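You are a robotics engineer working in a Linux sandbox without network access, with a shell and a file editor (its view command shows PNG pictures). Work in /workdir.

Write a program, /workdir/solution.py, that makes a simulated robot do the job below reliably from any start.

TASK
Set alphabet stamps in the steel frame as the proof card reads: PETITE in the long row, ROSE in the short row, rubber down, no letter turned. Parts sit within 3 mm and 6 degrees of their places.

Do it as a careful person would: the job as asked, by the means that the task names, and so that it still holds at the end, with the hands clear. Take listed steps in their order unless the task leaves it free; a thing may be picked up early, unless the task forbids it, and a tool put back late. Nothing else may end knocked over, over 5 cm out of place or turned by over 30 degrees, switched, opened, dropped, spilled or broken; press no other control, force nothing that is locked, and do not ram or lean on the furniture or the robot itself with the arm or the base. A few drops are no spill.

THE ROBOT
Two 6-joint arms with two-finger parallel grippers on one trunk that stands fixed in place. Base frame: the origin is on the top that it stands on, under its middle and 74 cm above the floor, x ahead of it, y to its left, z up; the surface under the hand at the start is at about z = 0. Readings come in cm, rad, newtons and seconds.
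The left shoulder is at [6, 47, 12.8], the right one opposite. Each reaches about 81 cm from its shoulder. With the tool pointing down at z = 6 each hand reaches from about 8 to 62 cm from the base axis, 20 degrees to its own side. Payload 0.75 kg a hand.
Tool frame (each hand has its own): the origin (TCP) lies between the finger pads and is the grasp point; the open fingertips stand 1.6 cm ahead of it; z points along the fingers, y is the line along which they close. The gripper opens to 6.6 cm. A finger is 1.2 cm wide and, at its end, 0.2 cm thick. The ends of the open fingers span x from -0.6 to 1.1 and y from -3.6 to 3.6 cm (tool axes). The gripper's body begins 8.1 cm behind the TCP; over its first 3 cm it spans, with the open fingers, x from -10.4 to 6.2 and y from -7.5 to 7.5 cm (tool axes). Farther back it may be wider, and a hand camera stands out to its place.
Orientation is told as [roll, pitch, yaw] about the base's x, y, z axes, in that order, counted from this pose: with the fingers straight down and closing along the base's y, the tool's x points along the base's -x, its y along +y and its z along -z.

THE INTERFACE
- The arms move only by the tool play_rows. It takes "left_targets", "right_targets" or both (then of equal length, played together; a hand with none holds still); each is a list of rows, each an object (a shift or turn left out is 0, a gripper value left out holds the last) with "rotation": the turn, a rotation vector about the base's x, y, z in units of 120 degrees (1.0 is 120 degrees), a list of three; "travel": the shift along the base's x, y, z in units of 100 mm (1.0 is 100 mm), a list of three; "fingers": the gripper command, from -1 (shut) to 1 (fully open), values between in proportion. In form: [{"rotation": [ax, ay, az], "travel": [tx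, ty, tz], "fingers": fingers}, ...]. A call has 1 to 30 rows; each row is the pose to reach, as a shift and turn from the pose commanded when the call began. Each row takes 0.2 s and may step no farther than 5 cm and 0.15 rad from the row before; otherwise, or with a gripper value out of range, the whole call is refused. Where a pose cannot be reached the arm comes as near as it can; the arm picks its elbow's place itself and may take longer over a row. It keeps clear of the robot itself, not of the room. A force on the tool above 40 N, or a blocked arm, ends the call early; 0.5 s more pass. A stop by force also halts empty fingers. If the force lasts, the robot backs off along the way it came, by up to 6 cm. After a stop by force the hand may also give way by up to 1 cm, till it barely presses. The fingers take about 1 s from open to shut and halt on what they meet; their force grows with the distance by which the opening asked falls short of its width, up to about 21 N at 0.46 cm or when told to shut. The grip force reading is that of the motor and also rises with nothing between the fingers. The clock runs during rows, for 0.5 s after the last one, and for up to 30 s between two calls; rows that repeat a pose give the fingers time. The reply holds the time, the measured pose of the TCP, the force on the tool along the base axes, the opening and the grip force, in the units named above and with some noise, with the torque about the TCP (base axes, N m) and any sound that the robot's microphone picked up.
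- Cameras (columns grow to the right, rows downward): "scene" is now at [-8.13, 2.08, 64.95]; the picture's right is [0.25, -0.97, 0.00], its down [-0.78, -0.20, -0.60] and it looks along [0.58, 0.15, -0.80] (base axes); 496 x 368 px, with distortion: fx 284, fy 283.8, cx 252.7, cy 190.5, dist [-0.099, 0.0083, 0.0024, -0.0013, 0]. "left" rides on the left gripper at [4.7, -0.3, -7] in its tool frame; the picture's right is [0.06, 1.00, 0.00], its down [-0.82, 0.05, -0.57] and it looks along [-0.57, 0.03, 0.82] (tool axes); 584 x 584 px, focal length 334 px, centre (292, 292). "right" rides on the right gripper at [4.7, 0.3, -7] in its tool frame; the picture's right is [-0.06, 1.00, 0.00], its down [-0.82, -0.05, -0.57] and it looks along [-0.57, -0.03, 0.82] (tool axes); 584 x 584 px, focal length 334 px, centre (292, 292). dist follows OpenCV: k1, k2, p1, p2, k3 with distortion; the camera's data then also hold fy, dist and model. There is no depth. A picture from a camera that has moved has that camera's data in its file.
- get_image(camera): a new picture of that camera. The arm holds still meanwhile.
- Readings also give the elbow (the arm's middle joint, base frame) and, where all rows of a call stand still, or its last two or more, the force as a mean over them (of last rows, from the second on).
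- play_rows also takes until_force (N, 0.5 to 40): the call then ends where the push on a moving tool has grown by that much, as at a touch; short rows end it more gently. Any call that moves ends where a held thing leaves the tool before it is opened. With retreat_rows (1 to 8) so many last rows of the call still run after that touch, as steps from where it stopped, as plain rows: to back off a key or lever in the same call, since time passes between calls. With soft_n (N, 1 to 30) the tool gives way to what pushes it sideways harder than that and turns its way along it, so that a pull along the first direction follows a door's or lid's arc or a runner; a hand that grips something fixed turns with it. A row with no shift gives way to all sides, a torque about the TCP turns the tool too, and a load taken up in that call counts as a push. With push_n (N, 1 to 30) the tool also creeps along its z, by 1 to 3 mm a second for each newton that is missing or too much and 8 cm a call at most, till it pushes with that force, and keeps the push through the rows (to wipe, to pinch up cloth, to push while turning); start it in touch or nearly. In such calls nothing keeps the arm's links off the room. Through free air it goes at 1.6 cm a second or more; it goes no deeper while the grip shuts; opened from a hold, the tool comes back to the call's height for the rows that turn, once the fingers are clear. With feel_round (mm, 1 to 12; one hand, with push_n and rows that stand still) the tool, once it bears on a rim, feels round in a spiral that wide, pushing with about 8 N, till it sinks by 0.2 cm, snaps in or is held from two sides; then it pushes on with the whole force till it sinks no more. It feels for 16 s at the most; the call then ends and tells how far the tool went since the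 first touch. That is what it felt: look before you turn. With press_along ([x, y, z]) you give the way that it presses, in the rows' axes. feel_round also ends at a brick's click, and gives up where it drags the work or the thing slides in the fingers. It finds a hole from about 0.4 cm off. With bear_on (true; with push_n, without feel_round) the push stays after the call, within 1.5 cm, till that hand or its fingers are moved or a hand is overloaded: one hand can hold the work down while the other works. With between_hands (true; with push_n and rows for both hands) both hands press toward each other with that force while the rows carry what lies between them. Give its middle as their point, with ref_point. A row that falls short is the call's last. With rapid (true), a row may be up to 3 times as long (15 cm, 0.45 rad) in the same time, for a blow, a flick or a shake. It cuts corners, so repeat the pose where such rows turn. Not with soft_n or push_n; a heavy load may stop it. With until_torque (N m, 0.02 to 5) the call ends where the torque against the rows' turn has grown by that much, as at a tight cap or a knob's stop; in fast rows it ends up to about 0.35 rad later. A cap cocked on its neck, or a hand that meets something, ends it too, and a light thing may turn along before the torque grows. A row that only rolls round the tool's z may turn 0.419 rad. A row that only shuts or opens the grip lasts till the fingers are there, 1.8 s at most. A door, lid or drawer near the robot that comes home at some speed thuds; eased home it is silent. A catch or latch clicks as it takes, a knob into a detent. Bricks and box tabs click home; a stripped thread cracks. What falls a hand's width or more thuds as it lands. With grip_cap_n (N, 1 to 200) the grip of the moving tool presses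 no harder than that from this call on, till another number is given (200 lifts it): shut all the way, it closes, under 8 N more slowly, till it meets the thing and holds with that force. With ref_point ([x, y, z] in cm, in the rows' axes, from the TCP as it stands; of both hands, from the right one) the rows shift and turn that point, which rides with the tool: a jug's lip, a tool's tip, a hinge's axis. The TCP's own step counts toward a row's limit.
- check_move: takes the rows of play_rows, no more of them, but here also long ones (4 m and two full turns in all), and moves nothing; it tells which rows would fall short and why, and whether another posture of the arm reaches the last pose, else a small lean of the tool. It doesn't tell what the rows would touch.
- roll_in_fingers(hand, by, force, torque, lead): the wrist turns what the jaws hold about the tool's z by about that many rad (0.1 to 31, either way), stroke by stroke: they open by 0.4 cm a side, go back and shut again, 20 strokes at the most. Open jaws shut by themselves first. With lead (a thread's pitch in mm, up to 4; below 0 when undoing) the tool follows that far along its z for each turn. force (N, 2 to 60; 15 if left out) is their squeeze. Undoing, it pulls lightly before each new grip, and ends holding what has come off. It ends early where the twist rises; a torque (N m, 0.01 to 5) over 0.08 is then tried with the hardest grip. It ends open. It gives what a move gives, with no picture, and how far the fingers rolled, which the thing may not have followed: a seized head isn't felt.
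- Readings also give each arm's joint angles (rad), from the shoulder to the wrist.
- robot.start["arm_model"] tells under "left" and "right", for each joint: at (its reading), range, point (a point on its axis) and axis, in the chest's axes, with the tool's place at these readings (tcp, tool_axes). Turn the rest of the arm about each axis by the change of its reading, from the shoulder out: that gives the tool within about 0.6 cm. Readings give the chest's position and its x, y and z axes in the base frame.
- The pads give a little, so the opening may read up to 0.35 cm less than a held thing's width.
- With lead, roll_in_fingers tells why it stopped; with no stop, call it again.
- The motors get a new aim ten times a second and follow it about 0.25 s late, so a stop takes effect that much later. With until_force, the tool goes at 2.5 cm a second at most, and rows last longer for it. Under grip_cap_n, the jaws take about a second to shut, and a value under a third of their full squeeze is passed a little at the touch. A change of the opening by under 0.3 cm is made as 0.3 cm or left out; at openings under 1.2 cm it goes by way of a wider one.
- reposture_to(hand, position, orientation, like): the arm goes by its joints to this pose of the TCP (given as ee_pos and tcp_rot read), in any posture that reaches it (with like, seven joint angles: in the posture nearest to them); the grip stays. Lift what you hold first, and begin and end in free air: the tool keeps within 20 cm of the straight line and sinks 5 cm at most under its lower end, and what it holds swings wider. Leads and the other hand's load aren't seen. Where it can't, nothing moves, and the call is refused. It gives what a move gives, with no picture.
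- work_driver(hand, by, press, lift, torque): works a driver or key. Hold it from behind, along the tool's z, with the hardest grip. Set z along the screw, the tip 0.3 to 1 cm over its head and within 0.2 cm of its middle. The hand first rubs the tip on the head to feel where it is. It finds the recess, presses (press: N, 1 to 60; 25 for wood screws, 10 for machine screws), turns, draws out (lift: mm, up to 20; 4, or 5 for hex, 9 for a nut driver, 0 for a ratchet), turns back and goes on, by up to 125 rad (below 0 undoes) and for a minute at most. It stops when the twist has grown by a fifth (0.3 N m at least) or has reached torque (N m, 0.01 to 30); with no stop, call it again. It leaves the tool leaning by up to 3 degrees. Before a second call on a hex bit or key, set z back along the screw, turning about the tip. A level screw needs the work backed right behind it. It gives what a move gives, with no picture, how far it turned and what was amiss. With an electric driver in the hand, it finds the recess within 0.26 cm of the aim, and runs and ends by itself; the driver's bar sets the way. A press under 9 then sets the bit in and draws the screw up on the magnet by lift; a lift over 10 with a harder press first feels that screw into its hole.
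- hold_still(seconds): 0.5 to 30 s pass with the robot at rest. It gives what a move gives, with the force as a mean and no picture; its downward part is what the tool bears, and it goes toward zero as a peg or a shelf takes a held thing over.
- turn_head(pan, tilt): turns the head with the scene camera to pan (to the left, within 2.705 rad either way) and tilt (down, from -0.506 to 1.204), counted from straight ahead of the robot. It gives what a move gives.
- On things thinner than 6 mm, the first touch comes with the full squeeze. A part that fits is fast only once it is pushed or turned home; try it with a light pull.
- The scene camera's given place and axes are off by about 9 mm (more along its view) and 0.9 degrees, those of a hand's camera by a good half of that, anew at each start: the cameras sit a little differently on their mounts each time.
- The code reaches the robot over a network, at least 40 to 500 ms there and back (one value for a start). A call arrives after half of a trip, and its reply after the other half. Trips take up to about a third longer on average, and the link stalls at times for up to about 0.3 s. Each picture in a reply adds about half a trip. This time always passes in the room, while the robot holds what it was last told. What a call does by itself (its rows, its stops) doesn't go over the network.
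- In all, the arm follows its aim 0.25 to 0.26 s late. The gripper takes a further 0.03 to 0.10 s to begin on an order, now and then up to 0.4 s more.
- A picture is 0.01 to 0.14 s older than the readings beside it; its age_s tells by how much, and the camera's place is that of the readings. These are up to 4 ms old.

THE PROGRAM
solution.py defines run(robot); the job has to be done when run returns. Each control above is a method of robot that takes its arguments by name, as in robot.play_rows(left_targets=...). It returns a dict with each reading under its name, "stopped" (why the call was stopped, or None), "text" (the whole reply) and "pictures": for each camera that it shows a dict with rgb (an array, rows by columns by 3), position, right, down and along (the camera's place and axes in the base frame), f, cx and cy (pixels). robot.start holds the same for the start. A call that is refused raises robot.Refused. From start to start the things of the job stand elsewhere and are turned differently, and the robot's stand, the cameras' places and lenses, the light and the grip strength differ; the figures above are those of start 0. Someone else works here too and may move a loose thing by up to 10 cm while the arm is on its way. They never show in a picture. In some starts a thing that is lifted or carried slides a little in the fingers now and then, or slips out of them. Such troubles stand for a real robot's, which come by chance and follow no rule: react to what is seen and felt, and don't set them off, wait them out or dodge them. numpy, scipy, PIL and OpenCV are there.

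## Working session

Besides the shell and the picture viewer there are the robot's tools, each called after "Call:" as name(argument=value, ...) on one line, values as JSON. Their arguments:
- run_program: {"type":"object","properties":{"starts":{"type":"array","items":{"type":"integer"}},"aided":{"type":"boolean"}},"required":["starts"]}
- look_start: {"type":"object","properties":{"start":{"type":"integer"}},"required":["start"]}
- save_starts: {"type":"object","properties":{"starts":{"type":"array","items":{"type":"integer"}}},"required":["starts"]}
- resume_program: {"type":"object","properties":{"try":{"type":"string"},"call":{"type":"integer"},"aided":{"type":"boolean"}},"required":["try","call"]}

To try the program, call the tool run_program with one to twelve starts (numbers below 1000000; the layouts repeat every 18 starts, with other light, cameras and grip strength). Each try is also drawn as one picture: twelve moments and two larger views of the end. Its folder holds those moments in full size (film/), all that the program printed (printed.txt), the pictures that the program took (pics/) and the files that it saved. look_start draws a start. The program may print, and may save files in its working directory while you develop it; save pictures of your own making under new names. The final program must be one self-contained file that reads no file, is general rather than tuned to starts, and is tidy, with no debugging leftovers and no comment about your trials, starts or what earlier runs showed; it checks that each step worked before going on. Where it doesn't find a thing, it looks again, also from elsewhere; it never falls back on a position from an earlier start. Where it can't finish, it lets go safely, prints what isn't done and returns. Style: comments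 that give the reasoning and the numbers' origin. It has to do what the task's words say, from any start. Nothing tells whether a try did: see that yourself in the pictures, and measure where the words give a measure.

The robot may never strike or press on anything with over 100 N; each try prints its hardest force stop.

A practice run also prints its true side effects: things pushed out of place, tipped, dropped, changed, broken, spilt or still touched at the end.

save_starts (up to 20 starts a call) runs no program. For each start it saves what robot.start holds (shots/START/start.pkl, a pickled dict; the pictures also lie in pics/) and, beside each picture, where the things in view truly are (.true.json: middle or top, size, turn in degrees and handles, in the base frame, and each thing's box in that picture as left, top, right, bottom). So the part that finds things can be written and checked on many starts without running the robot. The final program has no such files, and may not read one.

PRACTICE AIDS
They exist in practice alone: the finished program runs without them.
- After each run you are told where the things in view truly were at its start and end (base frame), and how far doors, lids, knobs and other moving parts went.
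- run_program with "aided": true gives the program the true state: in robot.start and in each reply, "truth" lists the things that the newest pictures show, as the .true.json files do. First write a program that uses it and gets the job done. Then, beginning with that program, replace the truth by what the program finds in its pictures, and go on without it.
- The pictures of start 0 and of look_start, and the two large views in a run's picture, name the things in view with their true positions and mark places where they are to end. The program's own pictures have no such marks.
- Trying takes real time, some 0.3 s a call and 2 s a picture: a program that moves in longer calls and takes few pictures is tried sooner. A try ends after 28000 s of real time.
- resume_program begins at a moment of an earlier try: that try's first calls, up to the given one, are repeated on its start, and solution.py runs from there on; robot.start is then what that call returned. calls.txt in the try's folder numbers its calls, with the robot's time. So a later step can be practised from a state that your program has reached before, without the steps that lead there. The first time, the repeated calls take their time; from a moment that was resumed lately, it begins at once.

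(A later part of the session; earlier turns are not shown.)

```bash
cd /workdir && cat src/70_motion.py src/75_room.py src/80_bench.py
```

```text
# ---------------------------------------------------------------------------------------------
# Moving an arm
# ---------------------------------------------------------------------------------------------

JOINT_SIGNS = {"left": np.array([-1, 1, 1, -1, 1, -1]), "right": np.ones(6)}  # the left is mirrored
ROW_TRAVEL, ROW_TURN = 4.0, 0.115  # of 5 cm and 0.15 rad; the rest is for friction and sag
ROWS_PER_CALL = 24  # keeps the turn of a call under half a circle
# How far each joint stays behind its aim, measured as aim minus reading after free moves.
FRICTION = np.array([4.0, 9.5, 6.8, 2.0, 2.7, 4.5]) / 1000


class Halted(Exception):
    """The robot ended a move early."""


def sag(joints):
    upper, fore = np.sin(joints[1] + 0.197), np.sin(joints[1] + joints[2])
    return np.array([0, 0.017 * upper + 0.0095 * fore, 0.0115 * fore, 0, 0, 0])


def sampled(curve, travel):
    """Poses along a curve (a function of 0 to 1), a row apart, with a short last step to settle."""
    probes = [curve(s) for s in np.linspace(0, 1, 7)]
    rates = 6 * np.array([step_between(a, b) for a, b in zip(probes, probes[1:])])
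    count = 1 + int(max(np.linalg.norm(rates[:, :3], axis=1).max() / ROW_TURN,
                        np.linalg.norm(rates[:, 3:], axis=1).max() / travel))
    return [curve(s / count) for s in [*range(1, count), count - 0.2, count]]


def straight(start, end, travel=ROW_TRAVEL):
    step = step_between(start, end)
    return sampled(lambda s: nudged(start, s * step), travel) if np.abs(step).max() > 1e-6 else []


class Arm(ArmModel):
    """Moves the true tool to given poses, by aiming beyond them against sag and friction."""

    def __init__(self, robot, name):
        super().__init__(name)
        self.robot = robot
        self.aim = None  # the pose last commanded, from which rows count
        self.grip = None  # the pose in the tool frame of the stamp that it holds
        self.note(robot.start)

    def note(self, reply):
        self.angles = list(reply[self.name + "_joint angles"])
        self.joints = np.delete(self.angles, 2) * JOINT_SIGNS[self.name]  # the third is a dummy
        self.gap = reply[self.name + "_finger_gap"]

    @property
    def tool(self):
        return self.tool_at(self.joints)

    def aim_for(self, joints, lead=0.0):
        return shift(*self.shoulder) @ forward(joints - sag(joints) + lead * FRICTION)

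    def play(self, rows, **options):
        reply = self.robot.play_rows(**{self.name + "_targets": rows}, **options)
        self.note(reply)
        return reply["stopped"]

    def take_aim(self, rise):
        """The aim is unknown at first and after a halt: rise into free air and set it anew."""
        count = 1 + int(rise / 2)
        self.play([{"travel": [0, 0, rise / 10 * (k + 1) / count]} for k in range(count)])
        self.aim = self.aim_for(self.joints)
        turn = (self.aim @ TOOL_DOWN.T)[:3, :3]
        angles = [np.arctan2(turn[2, 1], turn[2, 2]), -np.arcsin(turn[2, 0]), yaw_of(turn)]
        self.note(self.robot.reposture_to(hand=self.name, position=self.aim[:3, 3].tolist(),
                                          orientation=[float(a) for a in angles], like=self.angles))

    def rows_for(self, aims, gap):
        rows, turn = [], np.zeros(3)
        for aim in aims:
            step = step_between(self.aim, aim)
            turn = min(step[:3], step[:3] - 2 * np.pi * unit(step[:3]),  # go on past half a circle
                       key=lambda vector: np.linalg.norm(vector - turn))
            rows.append({"rotation": (turn / np.radians(120)).tolist(), "travel": (step[3:] / 10).tolist()})
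        if gap is not None:
            rows[0]["fingers"] = 2 * gap / FULL_GAP - 1
        return rows

    def allows(self, tool, gap):
        """Whether the robot, which keeps a wide berth round its own parts, would go down to this pose."""
        above = shift(z=10) @ tool
        path = self.swing(self.tool, above)[::4] + [above, tool]
        rows = self.rows_for([self.aim_for(self.joints_for(pose)) for pose in path], gap)
        return "short" not in self.robot.check_move(**{self.name + "_targets": rows})["text"]

    def follow(self, path, gap=None, **options):
        course = np.array([self.joints] + [self.joints_for(tool) for tool in path])
        leads = np.clip(np.diff(course, axis=0) / 0.0005, -1, 1)  # a joint that stays gets no lead
        leads[-1] = leads[-2]
        aims = [self.aim_for(joints, lead) for joints, lead in zip(course[1:], leads)]
        for first in range(0, len(aims), ROWS_PER_CALL):
            part = aims[first:first + ROWS_PER_CALL]
            reason = self.play(self.rows_for(part, gap), **options)
            self.aim = None if reason else part[-1]
            if reason:
                raise Halted(reason)

    def move(self, tool, travel=ROW_TRAVEL, **options):
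        self.follow(straight(self.tool, tool, travel), **options)

    def swing(self, start, end, travel=ROW_TRAVEL):
        """A path along which all joints turn evenly, so that none meets its limit on the way."""
        first, last = self.joints_for(start), self.joints_for(end)

        def curve(s):
            tool = self.tool_at(first + s * (last - first))
            tool[2, 3] = max(tool[2, 3], min(start[2, 3], end[2, 3]))
            return tool

        return sampled(curve, travel)

    def raised(self, tool, height):
        """The pose lifted to at least this height, and drawn in as far as the reach then demands."""
        tool = shift(z=max(0.0, height - tool[2, 3])) @ tool
        for _ in range(15):
            if self.joints_for(tool)[2] < JOINT_LOW[2]:
                tool = shift(*unit(self.shoulder[:2] - tool[:2, 3])) @ tool
        return tool

    def viewing_pose(self, target, distance, spin, sway=0.0):
        """A pose that has the target in the part of the picture that the fingers leave free.
        The camera is over the target, or looks outward to it as far as the reach demands."""
        azimuth = np.arctan2(*(target - self.shoulder)[1::-1])
        sight = turn_y(0.25) @ shift(*-self.mount[:3, 3])  # that part lies 0.25 rad off the tool's axis
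        for lean in np.arange(0, 1.2, 0.1):
            tool = (shift(*target) @ turn_z(azimuth) @ turn_y(-lean) @ turn_x(sway) @ shift(z=distance)
                    @ TOOL_DOWN @ turn_z(spin) @ sight)
            if self.reaches(tool):
                break
        return self.raised(tool, 20)

    def set_gap(self, gap):
        self.play([{"fingers": 2 * gap / FULL_GAP - 1}])

    def picture(self):
        picture = self.robot.get_image(camera=self.name)["pictures"][self.name]
        self.joints = self.joints_of_picture(picture)
        return picture

    def look(self):
        return self.view(self.picture(), self.gap)


# ---------------------------------------------------------------------------------------------
# Room for the gripper
# ---------------------------------------------------------------------------------------------

GRASP_GAP = 3.4  # 6 mm of air on either side of a stamp

# The gripper behind the fingers, as (x, y, z) ranges in the tool frame: rail, camera, bracket, motor.
GRIPPER_BLOCKS = (((-3.3, 2.7), (-7.5, 7.5), (-10.0, -7.3)), ((4.0, 6.2), (-1.0, 1.0), (-9.3, -7.0)),
                  ((-11.3, -4.5), (-2.5, 2.5), (-13.7, -9.6)), ((-3.8, 2.0), (-3.0, 3.0), (-22.0, -12.0)))


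def block_points(spans, step):
    """Points on the surface of a block."""
    points = np.array(list(product(*(spaced(span, step) for span in spans))))
    return points[((points == points[0]) | (points == points[-1])).any(1)]


@lru_cache(None)
def gripper_points(gap):
    """Points on the gripper, with the fingers anywhere between holding a stamp and this gap."""
    parts = [block_points(spans, 2.3) for spans in GRIPPER_BLOCKS]
    for back in (0, 0.6, 1.2, 1.9, 2.7, 3.6, 4.7, 5.9, 7.4):  # from the fingertips
        x0, x1, y0, y1 = (np.interp(back, (0, 3.6, 5.9), sizes) for sizes in
                          ((-0.2, -1.9, -2.8), (0.9, 1.6, 2.8), (0, 0.35, 0.55), (0.2, 2.0, 2.7)))
        slab = grid(spaced((x0, x1), 1.5), spaced((STAMP_HALF[1] + y0, gap / 2 + y1), 1.5), PINCH[2] - back)
        parts += [slab.reshape(-1, 3) * [1, side, 1] for side in (-1, 1)]
    return np.concatenate(parts)


def octagon(x, y, radius, height):
    return [Box(shift(x, y, height / 2) @ turn_z(k * np.pi / 4), np.array([radius, 0.414 * radius, height / 2]))
            for k in range(4)]


def robot_boxes():
    """The head's pole and foot, and each arm's plate and turret, as the scene camera shows them."""
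    boxes = [Box(shift(-4, 0, 30), np.array([6.0, 2.5, 30.0])), *octagon(0, 0, 5.5, 4)]
    for x, y, _ in SHOULDERS.values():
        boxes += octagon(x, y, 10.0, 1.5) + octagon(x, y, 7.5, 8) + octagon(x, y, 6.0, 17)
    return boxes


class Obstacles:
    def __init__(self, boxes):
        self.backs = np.array([inverse(box.pose) for box in boxes])
        self.halves = np.array([box.half for box in boxes])

    def distances(self, points, near=slice(None)):
        """From each box to each point; negative inside."""
        local = points @ self.backs[near, :3, :3].transpose(0, 2, 1) + self.backs[near, None, :3, 3]
        beyond = np.abs(local) - self.halves[near, None]
        outside = np.maximum(beyond, 0)
        return np.sqrt(np.einsum("bpk,bpk->bp", outside, outside)) + np.minimum(beyond.max(2), 0)

    def room(self, tool, points):
        """Air left round points that ride with the tool, after a margin for error that grows
        with their distance from the fingertips.  More than 2 cm counts as 2."""
        levers = np.linalg.norm(points - PINCH, axis=1)
        points = carry(tool, points)
        near = self.distances(points[::12]).min(1) < 7
        air = np.minimum(self.distances(points, near).min(0, initial=9), points[:, 2])
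        return min(2.0, (air - 0.15 - 0.04 * levers).min())


def moving_points(arm):
    """Points on the gripper and on what it holds."""
    if arm.grip is None:
        return gripper_points(FULL_GAP)
    stamp = block_points(np.c_[-STAMP_HALF, STAMP_HALF], 1.2)
    return np.r_[gripper_points(GRASP_GAP), carry(arm.grip, stamp)]


# ---------------------------------------------------------------------------------------------
# What is known about the table
# ---------------------------------------------------------------------------------------------

class Stamp:
    def __init__(self, letter, pose, detail):
        self.letter, self.pose, self.detail = letter, pose, detail

    @property
    def upright(self):
        return self.pose[2, 2] > 0.9

    def refit(self, view, spread, boxes=(), guess=None):
        guess = self.pose if guess is None else guess
        # A letter that may be the other way round would pull the fit aside.
        letter = None if self.letter in REVERSIBLE else self.letter
        return locate(view, guess, stamp_edges(view, guess, letter), spread, boxes=boxes)


class Bench:
    def __init__(self):
        self.frame = self.card = self.board = None
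        self.clutter = []
        self.stamps = []  # not the one in the hand

    def surface_at(self, x, y):
        for pose, half, height in ((self.frame, PLATE_HALF, BOARD_Z + FLOOR_Z), (self.board, BOARD_HALF, BOARD_Z)):
            # A stamp beside an edge has its middle 1.1 cm from it, so the line is drawn halfway.
            if np.all(np.abs(carry(inverse(pose), [x, y, 0])[:2]) < np.add(half, 0.5)):
                return height
        return 0.0

    def level_ground(self, x, y, reach):
        """The height of the surface if it is the same this far around, else None."""
        heights = {self.surface_at(x + dx, y + dy) for dx, dy in product((-reach, reach), repeat=2)}
        return heights.pop() if len(heights) == 1 else None

    def occupant(self, pocket):
        return next((stamp for stamp in self.stamps if apart(stamp.pose, seat(self.frame, pocket)) < 1.3), None)

    def is_set(self, pocket):
        """The task allows 3 mm and 6 degrees; a stamp caught on the rim stands 13 mm too high."""
        stamp, place = self.occupant(pocket), seat(self.frame, pocket)
        turns = (0, np.pi) if pocket.letter in REVERSIBLE else (0,)
        return (stamp is not None and stamp.letter == pocket.letter
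                and np.linalg.norm(stamp.pose[:3, 3] - place[:3, 3]) < 0.3
                and any(angle_between(stamp.pose, place @ turn_z(turn)) < 0.1 for turn in turns))

    def boxes(self, without=()):
        return (frame_boxes(self.frame) + card_boxes(self.card)
                + [Box(stamp.pose, STAMP_HALF) for stamp in self.stamps if stamp not in without])

    def obstacles(self, without=()):
        board = Box(self.board, np.array([*BOARD_HALF, BOARD_Z]))
        return Obstacles(self.boxes(without) + self.clutter + robot_boxes() + [board])

    def record(self, sighting):
        letter, pose, detail = sighting.letter, sighting.fit.pose, sighting.detail
        stamp = min(self.stamps, key=lambda known: apart(known.pose, pose), default=None)
        if stamp is None or apart(stamp.pose, pose) > 1.8:
            self.stamps.append(Stamp(letter, pose, detail))
            return self.stamps[-1]
        if letter is None:  # then the sighting says nothing about the turn round the long axis
            pose = min((pose @ turn_z(k * np.pi / 2) for k in range(4)), key=lambda p: angle_between(p, stamp.pose))
            letter = stamp.letter if angle_between(pose, stamp.pose) < 0.5 else None
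        if detail > min(0.8 * stamp.detail, 14) or stamp.letter is None:  # a far view yields to a near one
            stamp.letter, stamp.pose, stamp.detail = letter, pose, detail
        return stamp

    def update(self, view):
        """Take in the stamps that a view shows, and forget those that it shows to be gone.
        Returns the stamps seen."""
        seen = [self.record(sighting) for sighting in upright_stamps(view, self.surface_at)]
        for stamp in [stamp for stamp in self.stamps if stamp not in seen]:
            corners, others = carry(stamp.pose, STAMP_CORNERS), self.boxes([stamp])
            top = corners[np.argsort(corners[:, 2])[4:]]
            if np.linalg.norm(view.local(stamp.pose[:3, 3])) < 32 and view.sees(top, others).all():
                if stamp.refit(view, [0.02] * 3 + [0.15] * 3, others).share > 0.55:
                    seen.append(stamp)
                else:
                    self.stamps.remove(stamp)
        standing = [Box(stamp.pose, STAMP_HALF) for stamp in self.stamps if stamp.upright]
        return seen + [self.record(sighting) for sighting in toppled_stamps(view, self.surface_at, standing)]
```

```bash
cd /workdir && cat src/85_plan.py src/90_survey.py
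```

```text
# ---------------------------------------------------------------------------------------------
# Planning a stamp's way to its pocket
# ---------------------------------------------------------------------------------------------

Hold = namedtuple("Hold", "arm grip cost")  # grip: the stamp's pose in the tool frame
Rest = namedtuple("Rest", "pose cost")
Move = namedtuple("Move", "hold pose final cost")
LIFT = 7.0  # carries a stamp's foot over those in the frame
REGRASP_COST = 2.0  # the unit of all costs: half a regrasp is about as bad as a 40 degree lean


@lru_cache(None)
def grips():
    """Ways to hold a stamp by two sides: from its lettered end (pitch 0) round to its rubber,
    in the middle or, at a price, nearer the end.  2.2 cm deep the tips stay 8 mm over the rim."""
    found = []
    for side, pitch in product(range(4), (0, 15, 28, 40, 50, 70, 90, 110, 128, 140, 180)):
        depths = [(2.2, 0.0)] + [(1.3, 0.5)] * (pitch < 30) + [(3.3, 0.5)] * (100 < pitch)
        for (depth, cost), sign in product(depths, (1, -1) if 0 < pitch < 180 else (1,)):
            tool = (turn_z(side * np.pi / 2) @ shift(z=STAMP_HALF[2] - depth) @ turn_y(sign * np.radians(pitch))
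                    @ TOOL_DOWN @ shift(*-PINCH))
            found.append((inverse(tool), cost))
    return found


def free_spots(bench, stamp, pocket):
    """Open, level spots for setting a stamp down: near its way, and by preference between the arms."""
    spots = grid(spaced((12, 46), 2), spaced((-30, 50), 2)).reshape(-1, 3)
    room = Obstacles(bench.boxes([stamp]) + bench.clutter + robot_boxes()).distances(spots).min(0)
    reach = np.array([np.linalg.norm(spots[:, :2] - shoulder[:2], axis=1) for shoulder in SHOULDERS.values()])
    way = sum(np.linalg.norm(spots[:, :2] - pose[:2, 3], axis=1) for pose in (stamp.pose, seat(bench.frame, pocket)))
    costs = 0.004 * way + 0.08 * np.maximum(8 - room, 0) + 0.1 * (reach.max(0) > 55)
    found = []
    for k in np.argsort(costs):
        if (len(found) < 12 and room[k] > 3.5 and 24 < reach[:, k].min() < 54
                and all(np.linalg.norm(spots[k, :2] - other.pose[:2, 3]) > 5 for other in found)):
            ground = bench.level_ground(*spots[k, :2], 3.0)
            if ground is not None:
                found.append(Rest(shift(*spots[k, :2], ground), costs[k]))
    return found


def resting_poses(spots):
    for spot, cost in spots:
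        for yaw in np.arange(16) * np.pi / 8:
            yield Rest(spot @ turn_z(yaw) @ shift(z=STAMP_HALF[2]), cost)
            for side in range(4):
                yield Rest(spot @ turn_z(yaw) @ shift(z=STAMP_HALF[0]) @ turn_y(np.pi / 2) @ turn_z(side * np.pi / 2), cost)


class Planner:
    """A* search over a chain rest - hold - rest - ... - hold - pocket.  Whether a hold works at a
    rest is only worked out when the search gets there."""

    def __init__(self, arms, bench, stamp, pocket):
        self.holds = [Hold(arm, grip, cost) for arm in arms for grip, cost in grips()]
        place = seat(bench.frame, pocket)
        self.seats = [Rest(place, 0.0)] + [Rest(place @ turn_z(np.pi), 1.5)] * (stamp.letter in REVERSIBLE)
        self.rests = self.seats + list(resting_poses(free_spots(bench, stamp, pocket)))
        self.obstacles = bench.obstacles([stamp])
        # Fingers that close across a row pass outside the stamps that stand in it.
        self.beside_row = bench.obstacles([stamp] + [bench.occupant(p) for p in POCKETS
                                                     if p.y == pocket.y and bench.is_set(p)])
        self.frame = bench.frame
        self.known = {}

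    def strain(self, hold, pose, seated=False):
        """Cost of the lack of room and reach; infinite if the hold does not work there."""
        arm, tool = hold.arm, pose @ inverse(hold.grip)
        key = (arm.name, seated, (tool.round(2) + 0.0).tobytes())
            self.known[key] = np.inf
            lifted = shift(z=LIFT) @ tool
            if arm.reaches(tool, 0.1) and arm.reaches(lifted):
                obstacles = self.beside_row if seated else self.obstacles
                room = obstacles.room(tool, gripper_points(GRASP_GAP))
                if room > 0 and obstacles.room(shift(z=LIFT / 2) @ tool, gripper_points(GRASP_GAP)) > 0:
                    self.known[key] = 1.5 * max(0, 1 - room) ** 3 + 0.3 * (not arm.reaches(lifted, 0.3))
            if seated:  # the camera guides best from the row's free side, over the frame
                toward = pose[:3, 0] * np.sign(pose[:3, 0] @ tool[:3, 0])
                blocked = self.obstacles.distances(pose[None, :3, 3] + PITCH * toward).min() < 0
                self.known[key] += 0.3 * blocked + 0.01 * (7 + toward @ (pose - self.frame)[:3, 3])

    def search(self, holds, rests, start):
        """Nodes are numbered holds first, then rests, of which the seats come first."""
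        count, seats = len(holds), len(self.seats)
        upward = np.array([rest.pose[2, :3] for rest in rests]).T
        lean = np.arccos(np.clip(-np.array([hold.grip[2, :3] for hold in holds]) @ upward, -1, 1))
        closing = np.array([hold.grip[1, :3] for hold in holds])
        costs = np.where((lean < 0.95) & (np.abs(closing @ upward) < 0.3), 2 * lean ** 2, np.inf)
        costs[:, :seats] *= 2
        costs[:, :seats][(np.abs(closing[:, 1:2]) < 0.9) | (lean[:, :seats] > 0.6)] = np.inf
        entry = [hold.cost + REGRASP_COST for hold in holds] + [rest.cost for rest in rests]
        finish = [min([costs[k, s] + self.strain(hold, rests[s].pose, True) + rests[s].cost
                       for s in range(seats) if costs[k, s] < np.inf] + [REGRASP_COST]) for k, hold in enumerate(holds)]
        ahead = finish + [0.0] * seats + [min(finish) + REGRASP_COST * (1 if z > 0.9 else 2) for z in upward[2, seats:]]
        heap, done = [(0.0, 0.0, True, (start,))], set()
        while heap:
            _, cost, checked, path = heappop(heap)
            node = path[-1]
            if node in done:
                continue
            if not checked:
                hold, rest = min(path[-2:]), max(path[-2:]) - count
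                cost += self.strain(holds[hold], rests[rest].pose, rest < seats)
                if cost < np.inf:
                    heappush(heap, (cost + ahead[node], cost, True, path))
            elif count <= node < count + seats:
                hold, rest = path[start >= count:][:2]
                return Move(holds[hold], rests[rest - count].pose, rest == node, cost)
            else:
                done.add(node)
                links, first = (costs[node], count) if node < count else (costs[:, node - count], 0)
                for other in np.flatnonzero(links < np.inf).tolist():
                    if other + first not in done:
                        total = cost + links[other] + entry[other + first]
                        heappush(heap, (total + ahead[other + first], total, False, path + (other + first,)))
        return None

    def from_table(self, pose):
        """The first move for a stamp that stands or lies at this pose, or None."""
        while True:
            move = self.search(self.holds, self.rests + [Rest(pose, 0.0)], len(self.holds) + len(self.rests))
            if move is None or move.hold.arm.allows(pose @ inverse(move.hold.grip), GRASP_GAP):
                return move
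            self.holds = [hold for hold in self.holds if hold is not move.hold]

    def from_hand(self, hold):
        return self.search(self.holds + [hold], self.rests, len(self.holds))


# ---------------------------------------------------------------------------------------------
# Getting about and looking round
# ---------------------------------------------------------------------------------------------

class Trouble(Exception):
    """A step did not work."""


class Surveyor:
    """Moves the arms through free air, and keeps the picture of the table up to date."""

    def __init__(self, robot):
        self.robot = robot
        self.arms = [Arm(robot, name) for name in SHOULDERS]
        self.bench = Bench()
        self.scene_error = np.eye(4)
        self.out = list(self.arms)  # the arms that are not parked

    def nearest_arms(self, point):
        return sorted(self.arms, key=lambda arm: np.linalg.norm(arm.shoulder[:2] - point[:2]))

    def route(self, arm, goal, gap=None):
        """Up, across and down, no higher than it takes to clear everything by 1 cm."""
        start, points = arm.tool, moving_points(arm)
        obstacles = self.bench.obstacles() if self.bench.stamps else None
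        for height in (12, 16, 20, 24) if obstacles else (24,):
            up, over = arm.raised(start, height), arm.raised(goal, height)
            if obstacles and all(obstacles.room(tool, points) > 1 for tool in arm.swing(up, over, 2.0)[:-2]):
                break
        arm.follow(straight(start, up) + arm.swing(up, over) + straight(over, goal), gap)

    def park(self, arm):
        """Straight ahead of its own shoulder, an arm is out of the other's way and the head's sight."""
        self.route(arm, shift(33, arm.shoulder[1], 24) @ TOOL_DOWN)
        self.out.remove(arm)

    def travel(self, arm, goal, gap=None):
        for other in [other for other in self.out if other is not arm]:
            self.park(other)
        self.out = [arm]
        self.route(arm, goal, gap)

    def vantage(self, arm, tool):
        """Drawn back along the fingers, the camera sees what they point at and all around it."""
        obstacles = self.bench.obstacles()
        for height in (14, 18, 22, 26):
            pose = arm.raised(tool @ shift(z=(height - tool[2, 3]) / tool[2, 2]), height)
            if obstacles.room(pose, moving_points(arm)) > 1:
                break
        return pose

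    def scene(self):
        for arm in list(self.out):
            self.park(arm)
        view = scene_view(self.robot.get_image(camera="scene")["pictures"]["scene"])
        view.pose = view.pose @ self.scene_error
        return view

    def overview(self):
        """Find the large things.  True matches score at least 0.8, 0.55 and 0.45."""
        bench = self.bench
        for pan, tilt in ((0.15, 1.0), (0.45, 0.9), (-0.2, 0.9)):
            self.robot.turn_head(pan=pan, tilt=tilt)
            view = self.scene()
            poses, scores = zip(find_frame(view), find_card(view), find_board(view))
            if np.all(np.array(scores) > (0.6, 0.35, 0.3)):
                bench.frame, bench.card, bench.board = poses
                bench.clutter = find_clutter(view, bench.board, bench.boxes() + robot_boxes())
                return
        raise Trouble("the frame, the card and the board are not all in sight")

    def align_scene(self):
        """Correct the scene camera's pose by the things that the hand cameras have placed."""
        view = self.scene()
        models = [(self.bench.frame, frame_edges(view, self.bench.frame))]
        models += [(stamp.pose, stamp_edges(view, stamp.pose)) for stamp in self.bench.stamps]
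        edges = joined([Edges(carry(pose, points), tangents @ pose[:3, :3].T, kinds)
                        for pose, (points, tangents, kinds) in models])
        guess = shift(*(find_frame(view)[0] - self.bench.frame)[:3, 3])
        fit = locate(view, guess, edges, [0.015] * 3 + [0.3, 0.3, 0.8], self.bench.frame[:3, 3], good=1.0)
        self.scene_error = self.scene_error @ inverse(view.pose) @ inverse(fit.pose) @ view.pose

    def table_places(self):
        """Where stamps may be: on the board, beside it, and between it and the robot."""
        bench = self.bench
        places = grid(spaced((8, WORK_X[1]), 3), spaced(WORK_Y, 3), STAMP_HALF[2]).reshape(-1, 3)
        along, across, _ = carry(inverse(bench.board), places).T
        fixed = robot_boxes() + bench.clutter + [Box(bench.card @ shift(y=4), np.array([11, 8, 13]))]
        free = Obstacles(fixed).distances(places).min(0) > 2
        return places[free & (np.abs(along) < BOARD_HALF[0] + 8) & (across < BOARD_HALF[1] + 3)]

    def sweep(self, places, spin):
        """Yields an arm and its picture until each of these places has been in plain view."""
        while len(places):
            near = np.linalg.norm(places[:, None] - places, axis=2) < 11
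            target = places[near[np.argmax(near[0] * near.sum(1))]].mean(0)
            arm = self.nearest_arms(target)[0]
            self.travel(arm, arm.viewing_pose(target, 29, spin), FULL_GAP)
            picture = arm.picture()
            yield arm, picture
            done = in_plain_view(arm.view(picture, arm.gap), places) | (np.linalg.norm(places - target, axis=1) < 8)
            places = places[1:][~done[1:]]

    def look_round(self, places, spin):
        for arm, picture in self.sweep(places, spin):
            self.bench.update(arm.view(picture, arm.gap))

    def study_frame(self, arm, calibration):
        """Pictures of the frame from four postures give an arm its first calibration."""
        middle = carry(self.bench.frame, [0, 0, RIM_Z])
        pictures, used = [], []
        for distance, spin, sway in ((29, 1.6, 0.3), (27, 0.5, 0.0), (22, -0.5, 0.0), (29, -1.6, -0.3)):
            self.travel(arm, arm.viewing_pose(middle, distance, spin, sway), FULL_GAP)
            pictures.append(arm.picture())
        if not arm.calibrate_mount(pictures):
            return []
        for picture in pictures:
            view, guess = arm.view(picture, FULL_GAP), calibration.marks[0]
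            tool = view.pose @ inverse(arm.mount)
            fit = locate(view, guess, frame_edges(view, guess), [0.05] * 3 + [1.0] * 3, tool[:3, 3], tries=8)
            if fit.share > 0.7:
                calibration.add_sighting(arm, picture, view, 0, fit)
                calibration.solve()
                arm.balance_white(view, fit.pose)
                used.append((arm, picture))
        return used

    def calibrate(self):
        """Calibrate both arms on the frame and the upright stamps, and map the table."""
        bench, calibration, taken = self.bench, Calibration(self.arms), []
        calibration.add_mark(bench.frame, BOARD_Z)
        for arm in self.nearest_arms(bench.frame[:3, 3]):
            used = self.study_frame(arm, calibration)
            if len(used) < 2:
                self.overview()
                calibration.marks[0] = bench.frame
                used = self.study_frame(arm, calibration)
            if len(used) < 2:
                raise Trouble(f"the {arm.name} camera does not find the frame")
            taken += used
        bench.board = shift(*(calibration.marks[0] - bench.frame)[:2, 3]) @ bench.board
        places = self.table_places()
        for arm, picture in taken:
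            places = places[~in_plain_view(arm.view(picture, FULL_GAP), places, card_boxes(bench.card))]
        taken += self.sweep(places[::-1] if self.out[0].name == "left" else places, 0.0)
        for arm, picture in taken:
            view = arm.view(picture, FULL_GAP)
            for _, fit, _ in upright_stamps(view, bench.surface_at):
                marks = [k for k, mark in enumerate(calibration.marks) if k and apart(mark, fit.pose) < 2]
                if not marks:
                    ground = bench.level_ground(*fit.pose[:2, 3], 2.5)
                    marks = [calibration.add_mark(fit.pose, None if ground is None else ground + STAMP_HALF[2])]
                if angle_between(calibration.marks[marks[0]], fit.pose) < 0.3:
                    calibration.add_sighting(arm, picture, view, marks[0], fit)
            calibration.solve()
        bench.frame = calibration.marks[0]
        for arm, picture in taken:
            bench.update(arm.view(picture, FULL_GAP))
        self.align_scene()
        self.overview()
        bench.frame = calibration.marks[0]
```

```bash
cd /workdir && cat lg.py m.py && ls runs/011_start2/pics | tail -40 | tr '\n' ' ' && cat runs/011_start9/log.txt | cut -c1-150 | grep -v pick
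```

```text
import pickle,glob,cv2,numpy as np,json
def load(run):
    d=pickle.load(open(f'runs/{run}/log.pkl','rb'))
    files=sorted([f for f in glob.glob(f'runs/{run}/pics/*.png') if '/000_' not in f],key=lambda f:int(f.split('/')[-1].split('_')[0]))
    assert len(files)==len(d['pics']),(len(files),len(d['pics']))
    for e,f in zip(d['pics'],files): e['file']=f
    T={}
    for e in d['pics']:
        for t in e['truth'] or []:
            if 'size' in t: T[(t['name'],round(t['centre'][0]),round(t['centre'][1]))]=t
    d['things']=list(T.values())
    return d
def pic(e): return dict(e['cam'],rgb=cv2.imread(e['file'])[:,:,::-1].copy())
import sys,cv2,numpy as np
# usage: m.py out cols scale files...
out,cols,sc=sys.argv[1],int(sys.argv[2]),float(sys.argv[3])
ims=[]
for f in sys.argv[4:]:
    im=cv2.imread(f); im=cv2.resize(im,None,fx=sc,fy=sc,interpolation=cv2.INTER_AREA if sc<1 else cv2.INTER_CUBIC)
    cv2.putText(im,f.split('/')[-1][:-4],(5,im.shape[0]-8),0,0.5,(0,255,255),1); ims.append(im)
H=max(i.shape[0] for i in ims);W=max(i.shape[1] for i in ims)
ims=[cv2.copyMakeBorder(i,0,H-i.shape[0],0,W-i.shape[1],0) for i in ims]
while len(ims)%cols: ims.append(np.zeros_like(ims[0]))
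cv2.imwrite(out,np.vstack([np.hstack(ims[i:i+cols]) for i in range(0,len(ims),cols)]))
465_left.json 465_left.png 467_left.json 467_left.png 469_left.json 469_left.png 471_left.json 471_left.png 475_left.json 475_left.png 477_left.json 477_left.png 479_left.json 479_left.png 481_left.json 481_left.png 484_left.json 484_left.png 486_left.json 486_left.png 488_left.json 488_left.png 490_left.json 490_left.png 492_left.json 492_left.png 494_left.json 494_left.png 496_left.json 496_left.png 498_left.json 498_left.png 500_left.json 500_left.png 502_left.json 502_left.png 505_left.json 505_left.png 510_left.json 510_left.png [('E', [31.0, -18.7, 3.0]), ('O', [7.9, -16.0, 2.5]), ('I', [45.2, -12.3, 2.9]), ('C', [32.4, -8.5, 2.9]), ('L', [27.2, 21.7, 2.8]), ('Q', [26.2, -14.
54 Pocket(letter='P', x=-6.5, y=3.5) left [48.12 22.92  2.85] pitch 0.0 cam down True [33.89 12.95  3.7 ]
  held 2.08 [ 0.25 -0.03 -0.23] [-0.96 -0.02  1.52]
  frame 0.94 212 [ 0.22 -0.22 -0.01 -0.22  1.45 -0.28]
   68 h 3.2 sh 0.99 0.97 n 173 drift [-0.07 -0.3   0.36] rot [ 0.12 -0.18  0.1 ] pos [-1.02  0.02 33.07] F [ 1.3 -0.9  2.1]
   70 h 1.9 sh 1.00 0.93 n 155 drift [-0.14  0.08 -0.12] rot [ 0.08 -0.14  0.06] pos [-0.31  0.3  20.72] F [1.1 0.1 1.6]
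   72 h 0.8 sh 0.91 0.96 n 139 drift [ 0.03 -0.08 -0.32] rot [ 0.32 -0.81  0.01] pos [0.48 0.5  9.57] F [-0.2 -0.2  1.7]
   74 h 0.0 sh 0.95 0.96 n 124 drift [ 0.12 -0.16  0.15] rot [0.25 0.55 0.23] pos [0.03 0.49 1.54] F [-0.3  0.9  2.3]
  released 0.97 [0.26 0.75 0.17] [-0.79  0.88 -1.75] z 3.64
SET Pocket(letter='P', x=-6.5, y=3.5)
80 Pocket(letter='E', x=-3.9000000000000004, y=3.5) left [21.99 20.2   2.73] pitch 0.0 cam down True [33.82 10.35  3.7 ]
  held 2.1 [-1.21  1.07 -0.15] [-0.75  0.12 -0.15]
  frame 0.93 232 [ 0.17 -0.25 -0.05 -0.09  1.08  0.2 ]
   95 h 3.2 sh 0.99 0.96 n 198 drift [-0.01 -0.01 -0.25] rot [ 0.26  0.01 -0.24] pos [ 0.57 -0.66 34.38] F [ 0.2 -0.6  1.6]
   97 h 1.9 sh 0.95 0.91 n 171 drift [-0.31  0.04  0.11] rot [ 0.11 -0.49  0.14] pos [ 0.22 -0.63 20.56] F [-0.7  0.   1.5]
   99 h 1.9 sh 0.94 0.94 n 170 drift [ 0.06 -0.03 -0.15] rot [0.09 0.07 0.1 ] pos [-1.64 -0.37 19.58] F [-3.8  4.9 -0.1]
   101 h 1.9 sh 0.99 0.92 n 168 drift [ 0.   -0.06 -0.01] rot [ 0.03 -0.05 -0.15] pos [-0.45 -0.71 19.77] F [-3.   3.4 -0.1]
   103 h 1.9 sh 0.99 0.91 n 170 drift [ 0.04 -0.29  0.04] rot [-0.08  0.07 -0.12] pos [-0.24 -0.63 20.07] F [-4.4  4.9 -0.3]
   105 h 0.8 sh 0.92 0.95 n 146 drift [0.05 0.43 0.19] rot [ 0.04 -2.53  0.42] pos [ 1.48 -0.4   8.74] F [ 0.6 -0.4  1.5]
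   107 h 0.0 sh 0.85 0.93 n 131 drift [-0.2  -0.11 -0.37] rot [ 0.41  0.36 -0.27] pos [0.61 0.06 3.41] F [-1.6  3.1  1.1]
  released 0.96 [-0.46  0.23  0.92] [ 1.01  0.57 -2.96] z 3.68
SET Pocket(letter='E', x=-3.9000000000000004, y=3.5)
112 Pocket(letter='T', x=-1.3, y=3.5) left [47.09 31.18  2.95] pitch 0.0 cam down True [33.75  7.75  3.7 ]
  held 2.08 [-0.28  0.14 -0.34] [-0.81  0.03  0.6 ]
  frame 0.92 261 [ 0.16 -0.2  -0.05  0.07  1.34  0.24]
   127 h 3.2 sh 0.95 0.95 n 208 drift [-0.32 -0.45 -0.28] rot [ 0.06 -0.13 -0.04] pos [ 0.09 -0.51 34.53] F [ 0.2 -1.4  3. ]
   129 h 1.9 sh 1.00 0.91 n 182 drift [ 0.13 -0.07  0.03] rot [ 0.07 -0.07 -0.1 ] pos [-0.33 -0.72 20.18] F [-0.3 -0.1  2.2]
   131 h 1.9 sh 0.99 0.91 n 179 drift [-0.13  0.08  0.19] rot [-0.02  0.15 -0.19] pos [-0.9  -1.03 20.6 ] F [-5.4  5.4 -1. ]
   133 h 1.9 sh 0.96 0.92 n 183 drift [-0.11  0.04 -0.2 ] rot [ 0.25 -0.29 -0.01] pos [ 1.03  0.92 20.52] F [-2.   3.6  0. ]
   135 h 1.9 sh 0.95 0.89 n 171 drift [0.03 0.04 0.06] rot [-0.18  0.03  0.32] pos [-1.03 -1.28 17.73] F [ 1.6 -2.1  1.1]
   137 h 0.8 sh 0.92 0.93 n 163 drift [ 0.05  0.06 -0.  ] rot [ 0.01 -0.87  0.16] pos [ 0.7  -0.26  9.91] F [ 0.6 -0.9  1.8]
   139 h 0.0 sh 0.91 0.93 n 136 drift [-0.2  -0.1  -0.06] rot [ 0.09 -0.32 -0.12] pos [ 0.09 -0.26  0.93] F [-2.1  2.5  1.1]
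  released 0.93 [1.08 0.34 0.6 ] [-0.27  1.45 -1.03] z 3.7
SET Pocket(letter='T', x=-1.3, y=3.5)
143 Pocket(letter='I', x=1.3, y=3.5) right [ 45.22 -12.26   2.93] pitch 15.0 cam down True [33.68  5.15  3.7 ]
  held 2.1 [-1.03 -1.18  0.13] [-0.24  0.09  1.49]
  frame 0.91 197 [-0.07  0.05 -0.03  0.    0.34  0.19]
   162 h 3.2 sh 0.95 0.89 n 147 drift [-0.26  0.01  0.25] rot [-0.31 -0.29 -0.05] pos [-2.55 -1.49 34.13] F [0.7 0.4 1.8]
   164 h 1.9 sh 0.94 0.91 n 142 drift [ 0.12  0.11 -0.24] rot [-0.12 -0.75  0.12] pos [-0.43 -0.22 22.6 ] F [0.7 0.  1.8]
   166 h 1.9 sh 0.96 0.92 n 144 drift [-0.1  -0.15  0.14] rot [-0.2   0.32  0.36] pos [-1.48 -1.37 20.87] F [-4.2 -9.4 -1.3]
   168 h 1.9 sh 0.80 0.89 n 132 drift [0.05 0.15 0.12] rot [ 0.29 -0.95 -0.23] pos [-2.76 -0.01 21.6 ] F [2.4 4.7 1. ]
   170 h 1.9 sh 0.81 0.90 n 139 drift [ 0.08 -0.16 -0.21] rot [-0.51 -0.02  0.05] pos [-0.94 -1.06 20.62] F [-4.2 -9.5 -1.3]
   172 h 0.8 sh 0.87 0.90 n 115 drift [-0.02  0.13 -0.05] rot [-0.58  1.79 -0.11] pos [-0.19 -0.6   7.56] F [-0.3 -0.1  4.2]
   174 h 0.0 sh 0.78 0.88 n 99 drift [ 0.17  0.08 -0.03] rot [ 1.88 -5.8   1.4 ] pos [1.45 0.57 4.42] F [3.9 8.4 1.7]
  released 0.86 [ 2.52 -0.26 -0.44] [-0.05 -0.59  2.87] z 4.52
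NOT SET Pocket(letter='I', x=1.3, y=3.5)
178 Pocket(letter='T', x=3.9000000000000004, y=3.5) left [42.34 36.    2.84] pitch 0.0 cam down True [33.61  2.55  3.7 ]
  held 2.08 [-0.53 -0.06 -0.34] [-0.53  0.16 -0.8 ]
  frame 0.94 185 [-0.07  0.02  0.    0.26  0.34  0.39]
   192 h 3.2 sh 0.96 0.89 n 144 drift [-0.2  -0.04  0.12] rot [-0.   -0.14 -0.16] pos [ 0.75  0.2  33.82] F [ 1.2 -1.3  1.5]
   194 h 1.9 sh 0.82 0.97 n 154 drift [ 0.11 -0.09 -0.09] rot [-0.01 -0.77 -0.09] pos [ 0.82  0.02 21.7 ] F [ 0.7 -0.8  2.6]
   196 h 1.9 sh 0.76 0.97 n 154 drift [-0.1   0.05 -0.19] rot [0.18 0.54 0.02] pos [-1.35  0.57 21.34] F [-4.8  8.4 -0.4]
   198 h 1.9 sh 0.80 0.97 n 152 drift [ 0.06 -0.2  -0.29] rot [-0.   -0.52 -0.07] pos [ 0.85 -0.5  18.16] F [ 4.3 -8.4 -0.1]
   200 h 1.9 sh 0.76 0.98 n 154 drift [-0.    0.02  0.35] rot [0.5  0.21 0.33] pos [-0.87  0.57 19.22] F [-3.4  6.1 -1.5]
   202 h 0.8 sh 0.73 0.95 n 139 drift [ 0.28 -0.02  0.  ] rot [-4.22  3.78 -3.38] pos [-4.88 -3.58 12.07] F [ 0.7 -1.8  1.8]
   STUCK
   204 h 1.9 sh 0.80 0.98 n 120 drift [-0.46  0.09 -0.45] rot [ 1.2  -0.74 -0.45] pos [ 0.22 -0.76  5.28] F [ 6.6 -9.3 -5.5]
   206 h 1.9 sh 0.82 0.92 n 133 drift [ 0.1  -0.2   0.49] rot [ 1.97 -0.87  1.63] pos [-0.05 -0.1  19.97] F [-5.5  6.  -1.2]
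   208 h 0.8 sh 0.77 0.98 n 138 drift [ 0.11  0.02 -0.2 ] rot [-1.57  0.52 -1.19] pos [-1.13 -1.92 11.57] F [-5.2  5.6 -0.5]
   STUCK
   210 h 1.9 sh 0.72 0.94 n 136 drift [ 0.13  0.26 -0.04] rot [-2.93  0.91 -2.26] pos [-1.76 -1.84 16.77] F [ 5.8 -7.7 -0.5]
   212 h 1.9 sh 0.73 0.94 n 116 drift [-0.07  0.05 -0.2 ] rot [0.72 1.07 1.28] pos [-2.49 -0.53 18.57] F [ 5.2 -8.2  0.1]
   214 h 1.9 sh 0.85 0.93 n 120 drift [-0.15 -0.19  0.15] rot [ 0.27 -3.2   0.6 ] pos [ 5.76 -0.42 17.25] F [ 3.  -4.3 -1.8]
   216 h 1.9 sh 0.82 0.93 n 133 drift [ 0.15 -0.04  0.3 ] rot [ 0.91  2.03 -0.05] pos [-2.59 -0.5  20.29] F [-4.7  7.3  0. ]
   218 h 0.8 sh 0.79 0.96 n 121 drift [-0.15  0.08 -0.2 ] rot [ 3.27 -0.73  1.95] pos [ 0.34  0.15 11.06] F [ 2.3 -4.   6.5]
   STUCK
   220 h 1.9 sh 0.81 0.97 n 150 drift [-0.1  -0.12  0.19] rot [ 0.28  0.26 -0.02] pos [-0.23 -1.13 20.83] F [-5.5  7.5 -1.8]
   222 h 1.9 sh 0.83 0.97 n 147 drift [ 0.23 -0.03 -0.18] rot [-0.01 -0.44 -0.29] pos [ 1.42 -1.18 19.09] F [ 1.1 -2.9  1.7]
   224 h 1.9 sh 0.76 0.99 n 145 drift [0.1  0.01 0.06] rot [-5.07  5.74 -3.48] pos [-8.75 -4.95 24.85] F [-2.   4.  -0.3]
   226 h 1.9 sh 0.75 0.92 n 109 drift [-0.04  0.37 -0.02] rot [1.3  3.61 1.09] pos [-5.07 -0.59 20.14] F [ 1.3 -2.   4.8]
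   228 h 0.8 sh 0.80 1.00 n 118 drift [-0.04 -0.29 -0.11] rot [-0.05  2.42  3.  ] pos [-2.8   0.13 19.14] F [-0.7  1.1  9.4]
   STUCK
  released 0.69 [ 6.42  3.01 -2.61] [-6.31  1.7  -2.92] z 5.36
NOT SET Pocket(letter='T', x=3.9000000000000004, y=3.5)
233 Pocket(letter='E', x=6.5, y=3.5) right [ 31.01 -18.74   2.95] pitch 15.0 cam up True [33.55 -0.04  3.7 ]
  held 2.08 [-0.19  0.45  0.02] [-0.55  0.03  0.35]
  frame 0.89 165 [-0.33 -0.02  0.03  0.42 -0.68  0.33]
   248 h 3.2 sh 1.00 0.96 n 137 drift [ 0.09  0.38 -0.27] rot [-0.07  0.04  0.1 ] pos [ 0.63  1.41 33.72] F [0.6 1.4 2.2]
   250 h 1.9 sh 0.88 0.93 n 121 drift [-0.11 -0.16 -0.35] rot [-1.65  1.   -0.75] pos [-0.73  0.72 21.65] F [1.7 1.1 1.4]
   252 h 1.9 sh 0.96 0.96 n 107 drift [-0.02 -0.13  0.07] rot [ 1.87 -1.18  0.61] pos [ 1.1   1.68 16.91] F [ 4.9  7.5 -1.1]
   254 h 1.9 sh 0.99 0.94 n 114 drift [-0.09 -0.06  0.04] rot [ 0.01 -0.4   0.33] pos [ 1.22 -1.09 18.13] F [ 2.   5.  -2.4]
   256 h 1.9 sh 0.88 0.93 n 114 drift [-0.07  0.1   0.19] rot [ 0.28  0.31 -0.01] pos [-0.19  0.16 19.04] F [-1.7 -1.7 -3. ]
   258 h 0.8 sh 0.88 0.91 n 102 drift [ 0.19  0.07 -0.21] rot [-0.52 -0.25 -0.19] pos [ 0.22 -0.27 10.43] F [0.6 1.5 2. ]
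   260 h 0.0 sh 0.98 0.92 n 93 drift [ 0.01 -0.   -0.14] rot [-0.11 -0.13 -0.04] pos [0.23 0.44 1.99] F [-0.2  1.2  2.3]
  released 1.0 [-0.57 -0.19  0.21] [-0.3  -0.06 -0.91] z 3.66
SET Pocket(letter='E', x=6.5, y=3.5)
264 Pocket(letter='R', x=-3.9000000000000004, y=-2.3) left [26.76 37.2   2.88] pitch 0.0 cam down True [28.03 10.51  3.7 ]
  held 2.08 [ 0.26 -0.12  0.11] [ 0.34 -0.12 -0.58]
  frame 0.97 191 [ 0.25 -0.1  -0.    0.35  0.99  0.1 ]
   278 h 3.2 sh 0.99 0.99 n 150 drift [-0.41  0.08  0.01] rot [ 0.05  0.11 -0.04] pos [ 0.37  0.22 34.81] F [ 0.5 -1.2  1.6]
   280 h 1.9 sh 1.00 0.99 n 141 drift [ 0.07 -0.32 -0.14] rot [ 0.01  0.08 -0.41] pos [ 0.24  0.22 19.02] F [-0.5 -1.2  1.7]
   282 h 0.8 sh 0.95 0.99 n 142 drift [-0.07  0.01 -0.15] rot [ 0.1  -0.16 -0.23] pos [0.   0.36 8.63] F [ 0.6 -0.7  2.1]
   284 h 0.0 sh 0.94 0.98 n 130 drift [-0.21 -0.09  0.09] rot [ 0.24 -0.07 -0.21] pos [ 0.09 -0.06  0.9 ] F [ 0.5 -1.   2.9]
  released 0.95 [-1.75 -2.75 -0.6 ] [ 0.04 -1.45  1.6 ] z 3.85
SET Pocket(letter='R', x=-3.9000000000000004, y=-2.3)
288 Pocket(letter='O', x=-1.3, y=-2.3) right [  7.94 -15.95   2.47] pitch 15.0 cam down True [27.96  7.91  3.7 ]
  held 2.08 [-0.2   0.58 -0.14] [-0.11  0.1  -0.42]
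  frame 0.98 149 [0.06 0.07 0.07 0.13 0.26 0.3 ]
   303 h 3.2 sh 0.96 0.94 n 112 drift [ 0.04  0.36 -0.11] rot [ 0.16 -0.12  0.1 ] pos [ 0.89  0.5  33.86] F [-0.3  0.9  1.4]
   305 h 1.9 sh 0.96 0.92 n 107 drift [ 0.08 -0.05 -0.03] rot [-0.24 -0.12  0.2 ] pos [ 0.77  0.61 21.05] F [-0.6 -0.5  0.7]
   307 h 1.9 sh 0.88 0.95 n 100 drift [-0.09 -0.01  0.21] rot [ 0.25 -0.02 -0.14] pos [ 1.2   1.52 17.64] F [ 2.8  6.3 -0.1]
   309 h 1.9 sh 0.96 0.94 n 109 drift [-0.13  0.2  -0.23] rot [-0.21  0.03  0.23] pos [ 0.32  0.62 20.9 ] F [-2.6 -8.3 -0.8]
   311 h 1.9 sh 0.92 0.95 n 105 drift [ 0.09 -0.33  0.04] rot [ 0.31 -0.27  0.17] pos [ 1.63  2.01 17.48] F [2.4 3.3 1.3]
   313 h 0.8 sh 0.78 0.94 n 102 drift [-0.06  0.22 -0.07] rot [-0.04  0.51 -0.02] pos [ 0.02 -0.42 10.76] F [0.3 1.3 2.1]
   STUCK
   315 h 1.9 sh 0.98 0.95 n 104 drift [0.09 0.   0.02] rot [ 0.4  -0.35 -0.29] pos [ 1.65  0.81 16.08] F [-1.3 -6.6 -1.2]
   317 h 1.9 sh 0.90 0.96 n 105 drift [-0.12 -0.02  0.06] rot [ 0.35 -0.35 -0.13] pos [ 1.75 -0.53 19.04] F [-2.8 -6.7 -0.6]
   319 h 1.9 sh 0.96 0.93 n 108 drift [ 0.02 -0.13 -0.1 ] rot [-0.39 -0.19  0.33] pos [ 0.5  -1.02 20.68] F [-2.2 -5.9  0.3]
   321 h 1.9 sh 0.96 0.92 n 107 drift [-0.03  0.16  0.11] rot [ 0.12 -0.19  0.49] pos [ 0.51  0.64 18.82] F [3.8 8.1 0. ]
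   323 h 0.8 sh 0.85 0.95 n 97 drift [-0.07 -0.12  0.07] rot [-0.35  0.82  0.32] pos [-0.05 -0.58  8.3 ] F [2.6 4.4 1.7]
   325 h 0.0 sh 0.67 0.92 n 87 drift [ 0.16  0.08 -0.16] rot [11.07 -3.91 -8.89] pos [2.94 7.99 9.  ] F [-3.2 -7.2 -0.4]
  released 0.68 [-4.98  3.31  7.82] [-0.19 -4.79  0.06] z 4.55
NOT SET Pocket(letter='O', x=-1.3, y=-2.3)
329 Pocket(letter='S', x=1.3, y=-2.3) left [42.14 23.68  2.86] pitch 0.0 cam down True [27.89  5.31  3.7 ]
  held 2.08 [ 0.23  0.25 -0.35] [ 0.12 -0.03  0.33]
  frame 0.94 147 [-0.12  0.07 -0.03  0.17  0.03 -0.01]
   344 h 3.2 sh 0.99 0.98 n 121 drift [0.3  0.27 0.37] rot [ 0.7  -1.76  0.84] pos [ 1.4  -0.97 32.55] F [-0.1  0.1  2.5]
   346 h 1.9 sh 0.74 0.95 n 117 drift [-0.21 -0.07 -0.04] rot [-1.27  2.15 -2.07] pos [-2.3  -1.4  21.43] F [-3.3  6.1 -1.2]
   348 h 1.9 sh 0.76 0.97 n 114 drift [-0.18 -0.12 -0.42] rot [ 1.08 -1.09  1.36] pos [-0.1   1.22 17.31] F [ 4.2 -7.  -0.7]
   350 h 1.9 sh 0.82 0.98 n 114 drift [ 0.16 -0.5   0.31] rot [0.73 0.4  0.45] pos [-1.36 -1.01 19.14] F [-4.2  5.   0. ]
   352 h 1.9 sh 0.83 0.97 n 115 drift [0.2  0.21 0.04] rot [-0.07 -0.95  0.47] pos [ 1.03 -1.38 19.68] F [-3.2  5.2 -0.8]
   354 h 0.8 sh 0.80 0.96 n 101 drift [-0.16  0.27 -0.16] rot [-5.77  1.75 -4.75] pos [-2.38 -4.36 10.9 ] F [ 0.5 -1.5  2.2]
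   STUCK
   356 h 1.9 sh 0.76 0.89 n 93 drift [ 0.23 -0.24  0.  ] rot [-1.87  0.8  -1.03] pos [-2.25 -5.33 11.45] F [ 3.1 -5.9 -7.9]
   358 h 1.9 sh 0.76 0.92 n 107 drift [-0.35 -0.29  0.1 ] rot [ 4.56 -0.72 -0.47] pos [ 0.67 -0.85 10.26] F [ 1.7 -5.  -4. ]
   360 h 1.9 sh 0.80 0.94 n 113 drift [ 0.15 -0.09  0.16] rot [1.5  1.08 1.97] pos [-1.29 -0.27 19.67] F [-4.3  5.6  0.1]
   362 h 1.9 sh 0.80 0.96 n 109 drift [ 0.18  0.42 -0.21] rot [0.84 1.73 0.64] pos [-0.75 -1.89 17.55] F [ 1.3 -2.5  1.4]
   364 h 0.8 sh 0.80 0.97 n 99 drift [-0.06 -0.22 -0.21] rot [-4.32 -2.33 -3.09] pos [ 0.75 -3.71  7.91] F [ 1.3 -2.2  1.3]
   366 h 0.0 sh 0.79 0.88 n 104 drift [0.23 0.05 0.44] rot [ 1.09  0.81 -0.7 ] pos [ 0.37 -1.46  3.94] F [-0.9  1.9  6.3]
  released 0.8 [-3.47 -0.17 -0.05] [0.29 1.72 3.63] z 4.16
NOT SET Pocket(letter='S', x=1.3, y=-2.3)
370 Pocket(letter='E', x=3.9000000000000004, y=-2.3) right [ 45.1  -17.96   2.9 ] pitch 15.0 cam down True [27.82  2.71  3.7 ]
  held 2.08 [0.15 0.99 0.3 ] [-1.01 -0.08  1.36]
  frame 1.0 112 [-0.19  0.22  0.13  0.08  0.13  0.27]
   386 h 3.2 sh 0.99 0.97 n 97 drift [ 0.03  0.26 -0.26] rot [-0.25  0.03  0.09] pos [-0.53 -1.48 31.89] F [-0.2  0.5  1.7]
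   388 h 1.9 sh 0.89 0.97 n 89 drift [0.16 0.01 0.3 ] rot [0.36 0.06 0.14] pos [ 0.52  0.73 20.4 ] F [-0.1  0.5  1.7]
   390 h 1.9 sh 0.95 0.96 n 88 drift [ 0.11 -0.19 -0.23] rot [ 0.17 -0.12 -0.07] pos [ 0.57  0.02 19.47] F [-2.  -5.8  0.3]
   392 h 1.9 sh 0.91 0.97 n 90 drift [-0.01  0.05  0.06] rot [ 0.24 -0.08  0.06] pos [ 0.17  0.36 19.57] F [-1.8 -3.9 -0.9]
   394 h 0.8 sh 0.93 0.99 n 74 drift [ 0.    0.09 -0.21] rot [ 0.12  1.2  -0.22] pos [-0.75  0.15  9.94] F [0.3 1.3 2.3]
   396 h 0.0 sh 0.92 0.98 n 60 drift [ 0.03  0.06 -0.02] rot [ 0.4  -0.97  0.2 ] pos [ 0.67 -0.21  2.4 ] F [-2.8 -6.   0.8]
  released 0.96 [ 3.08  0.16 -0.54] [ 1.48  0.68 -1.54] z 3.69
SET Pocket(letter='E', x=3.9000000000000004, y=-2.3)
cpu 13.002511516999999
```

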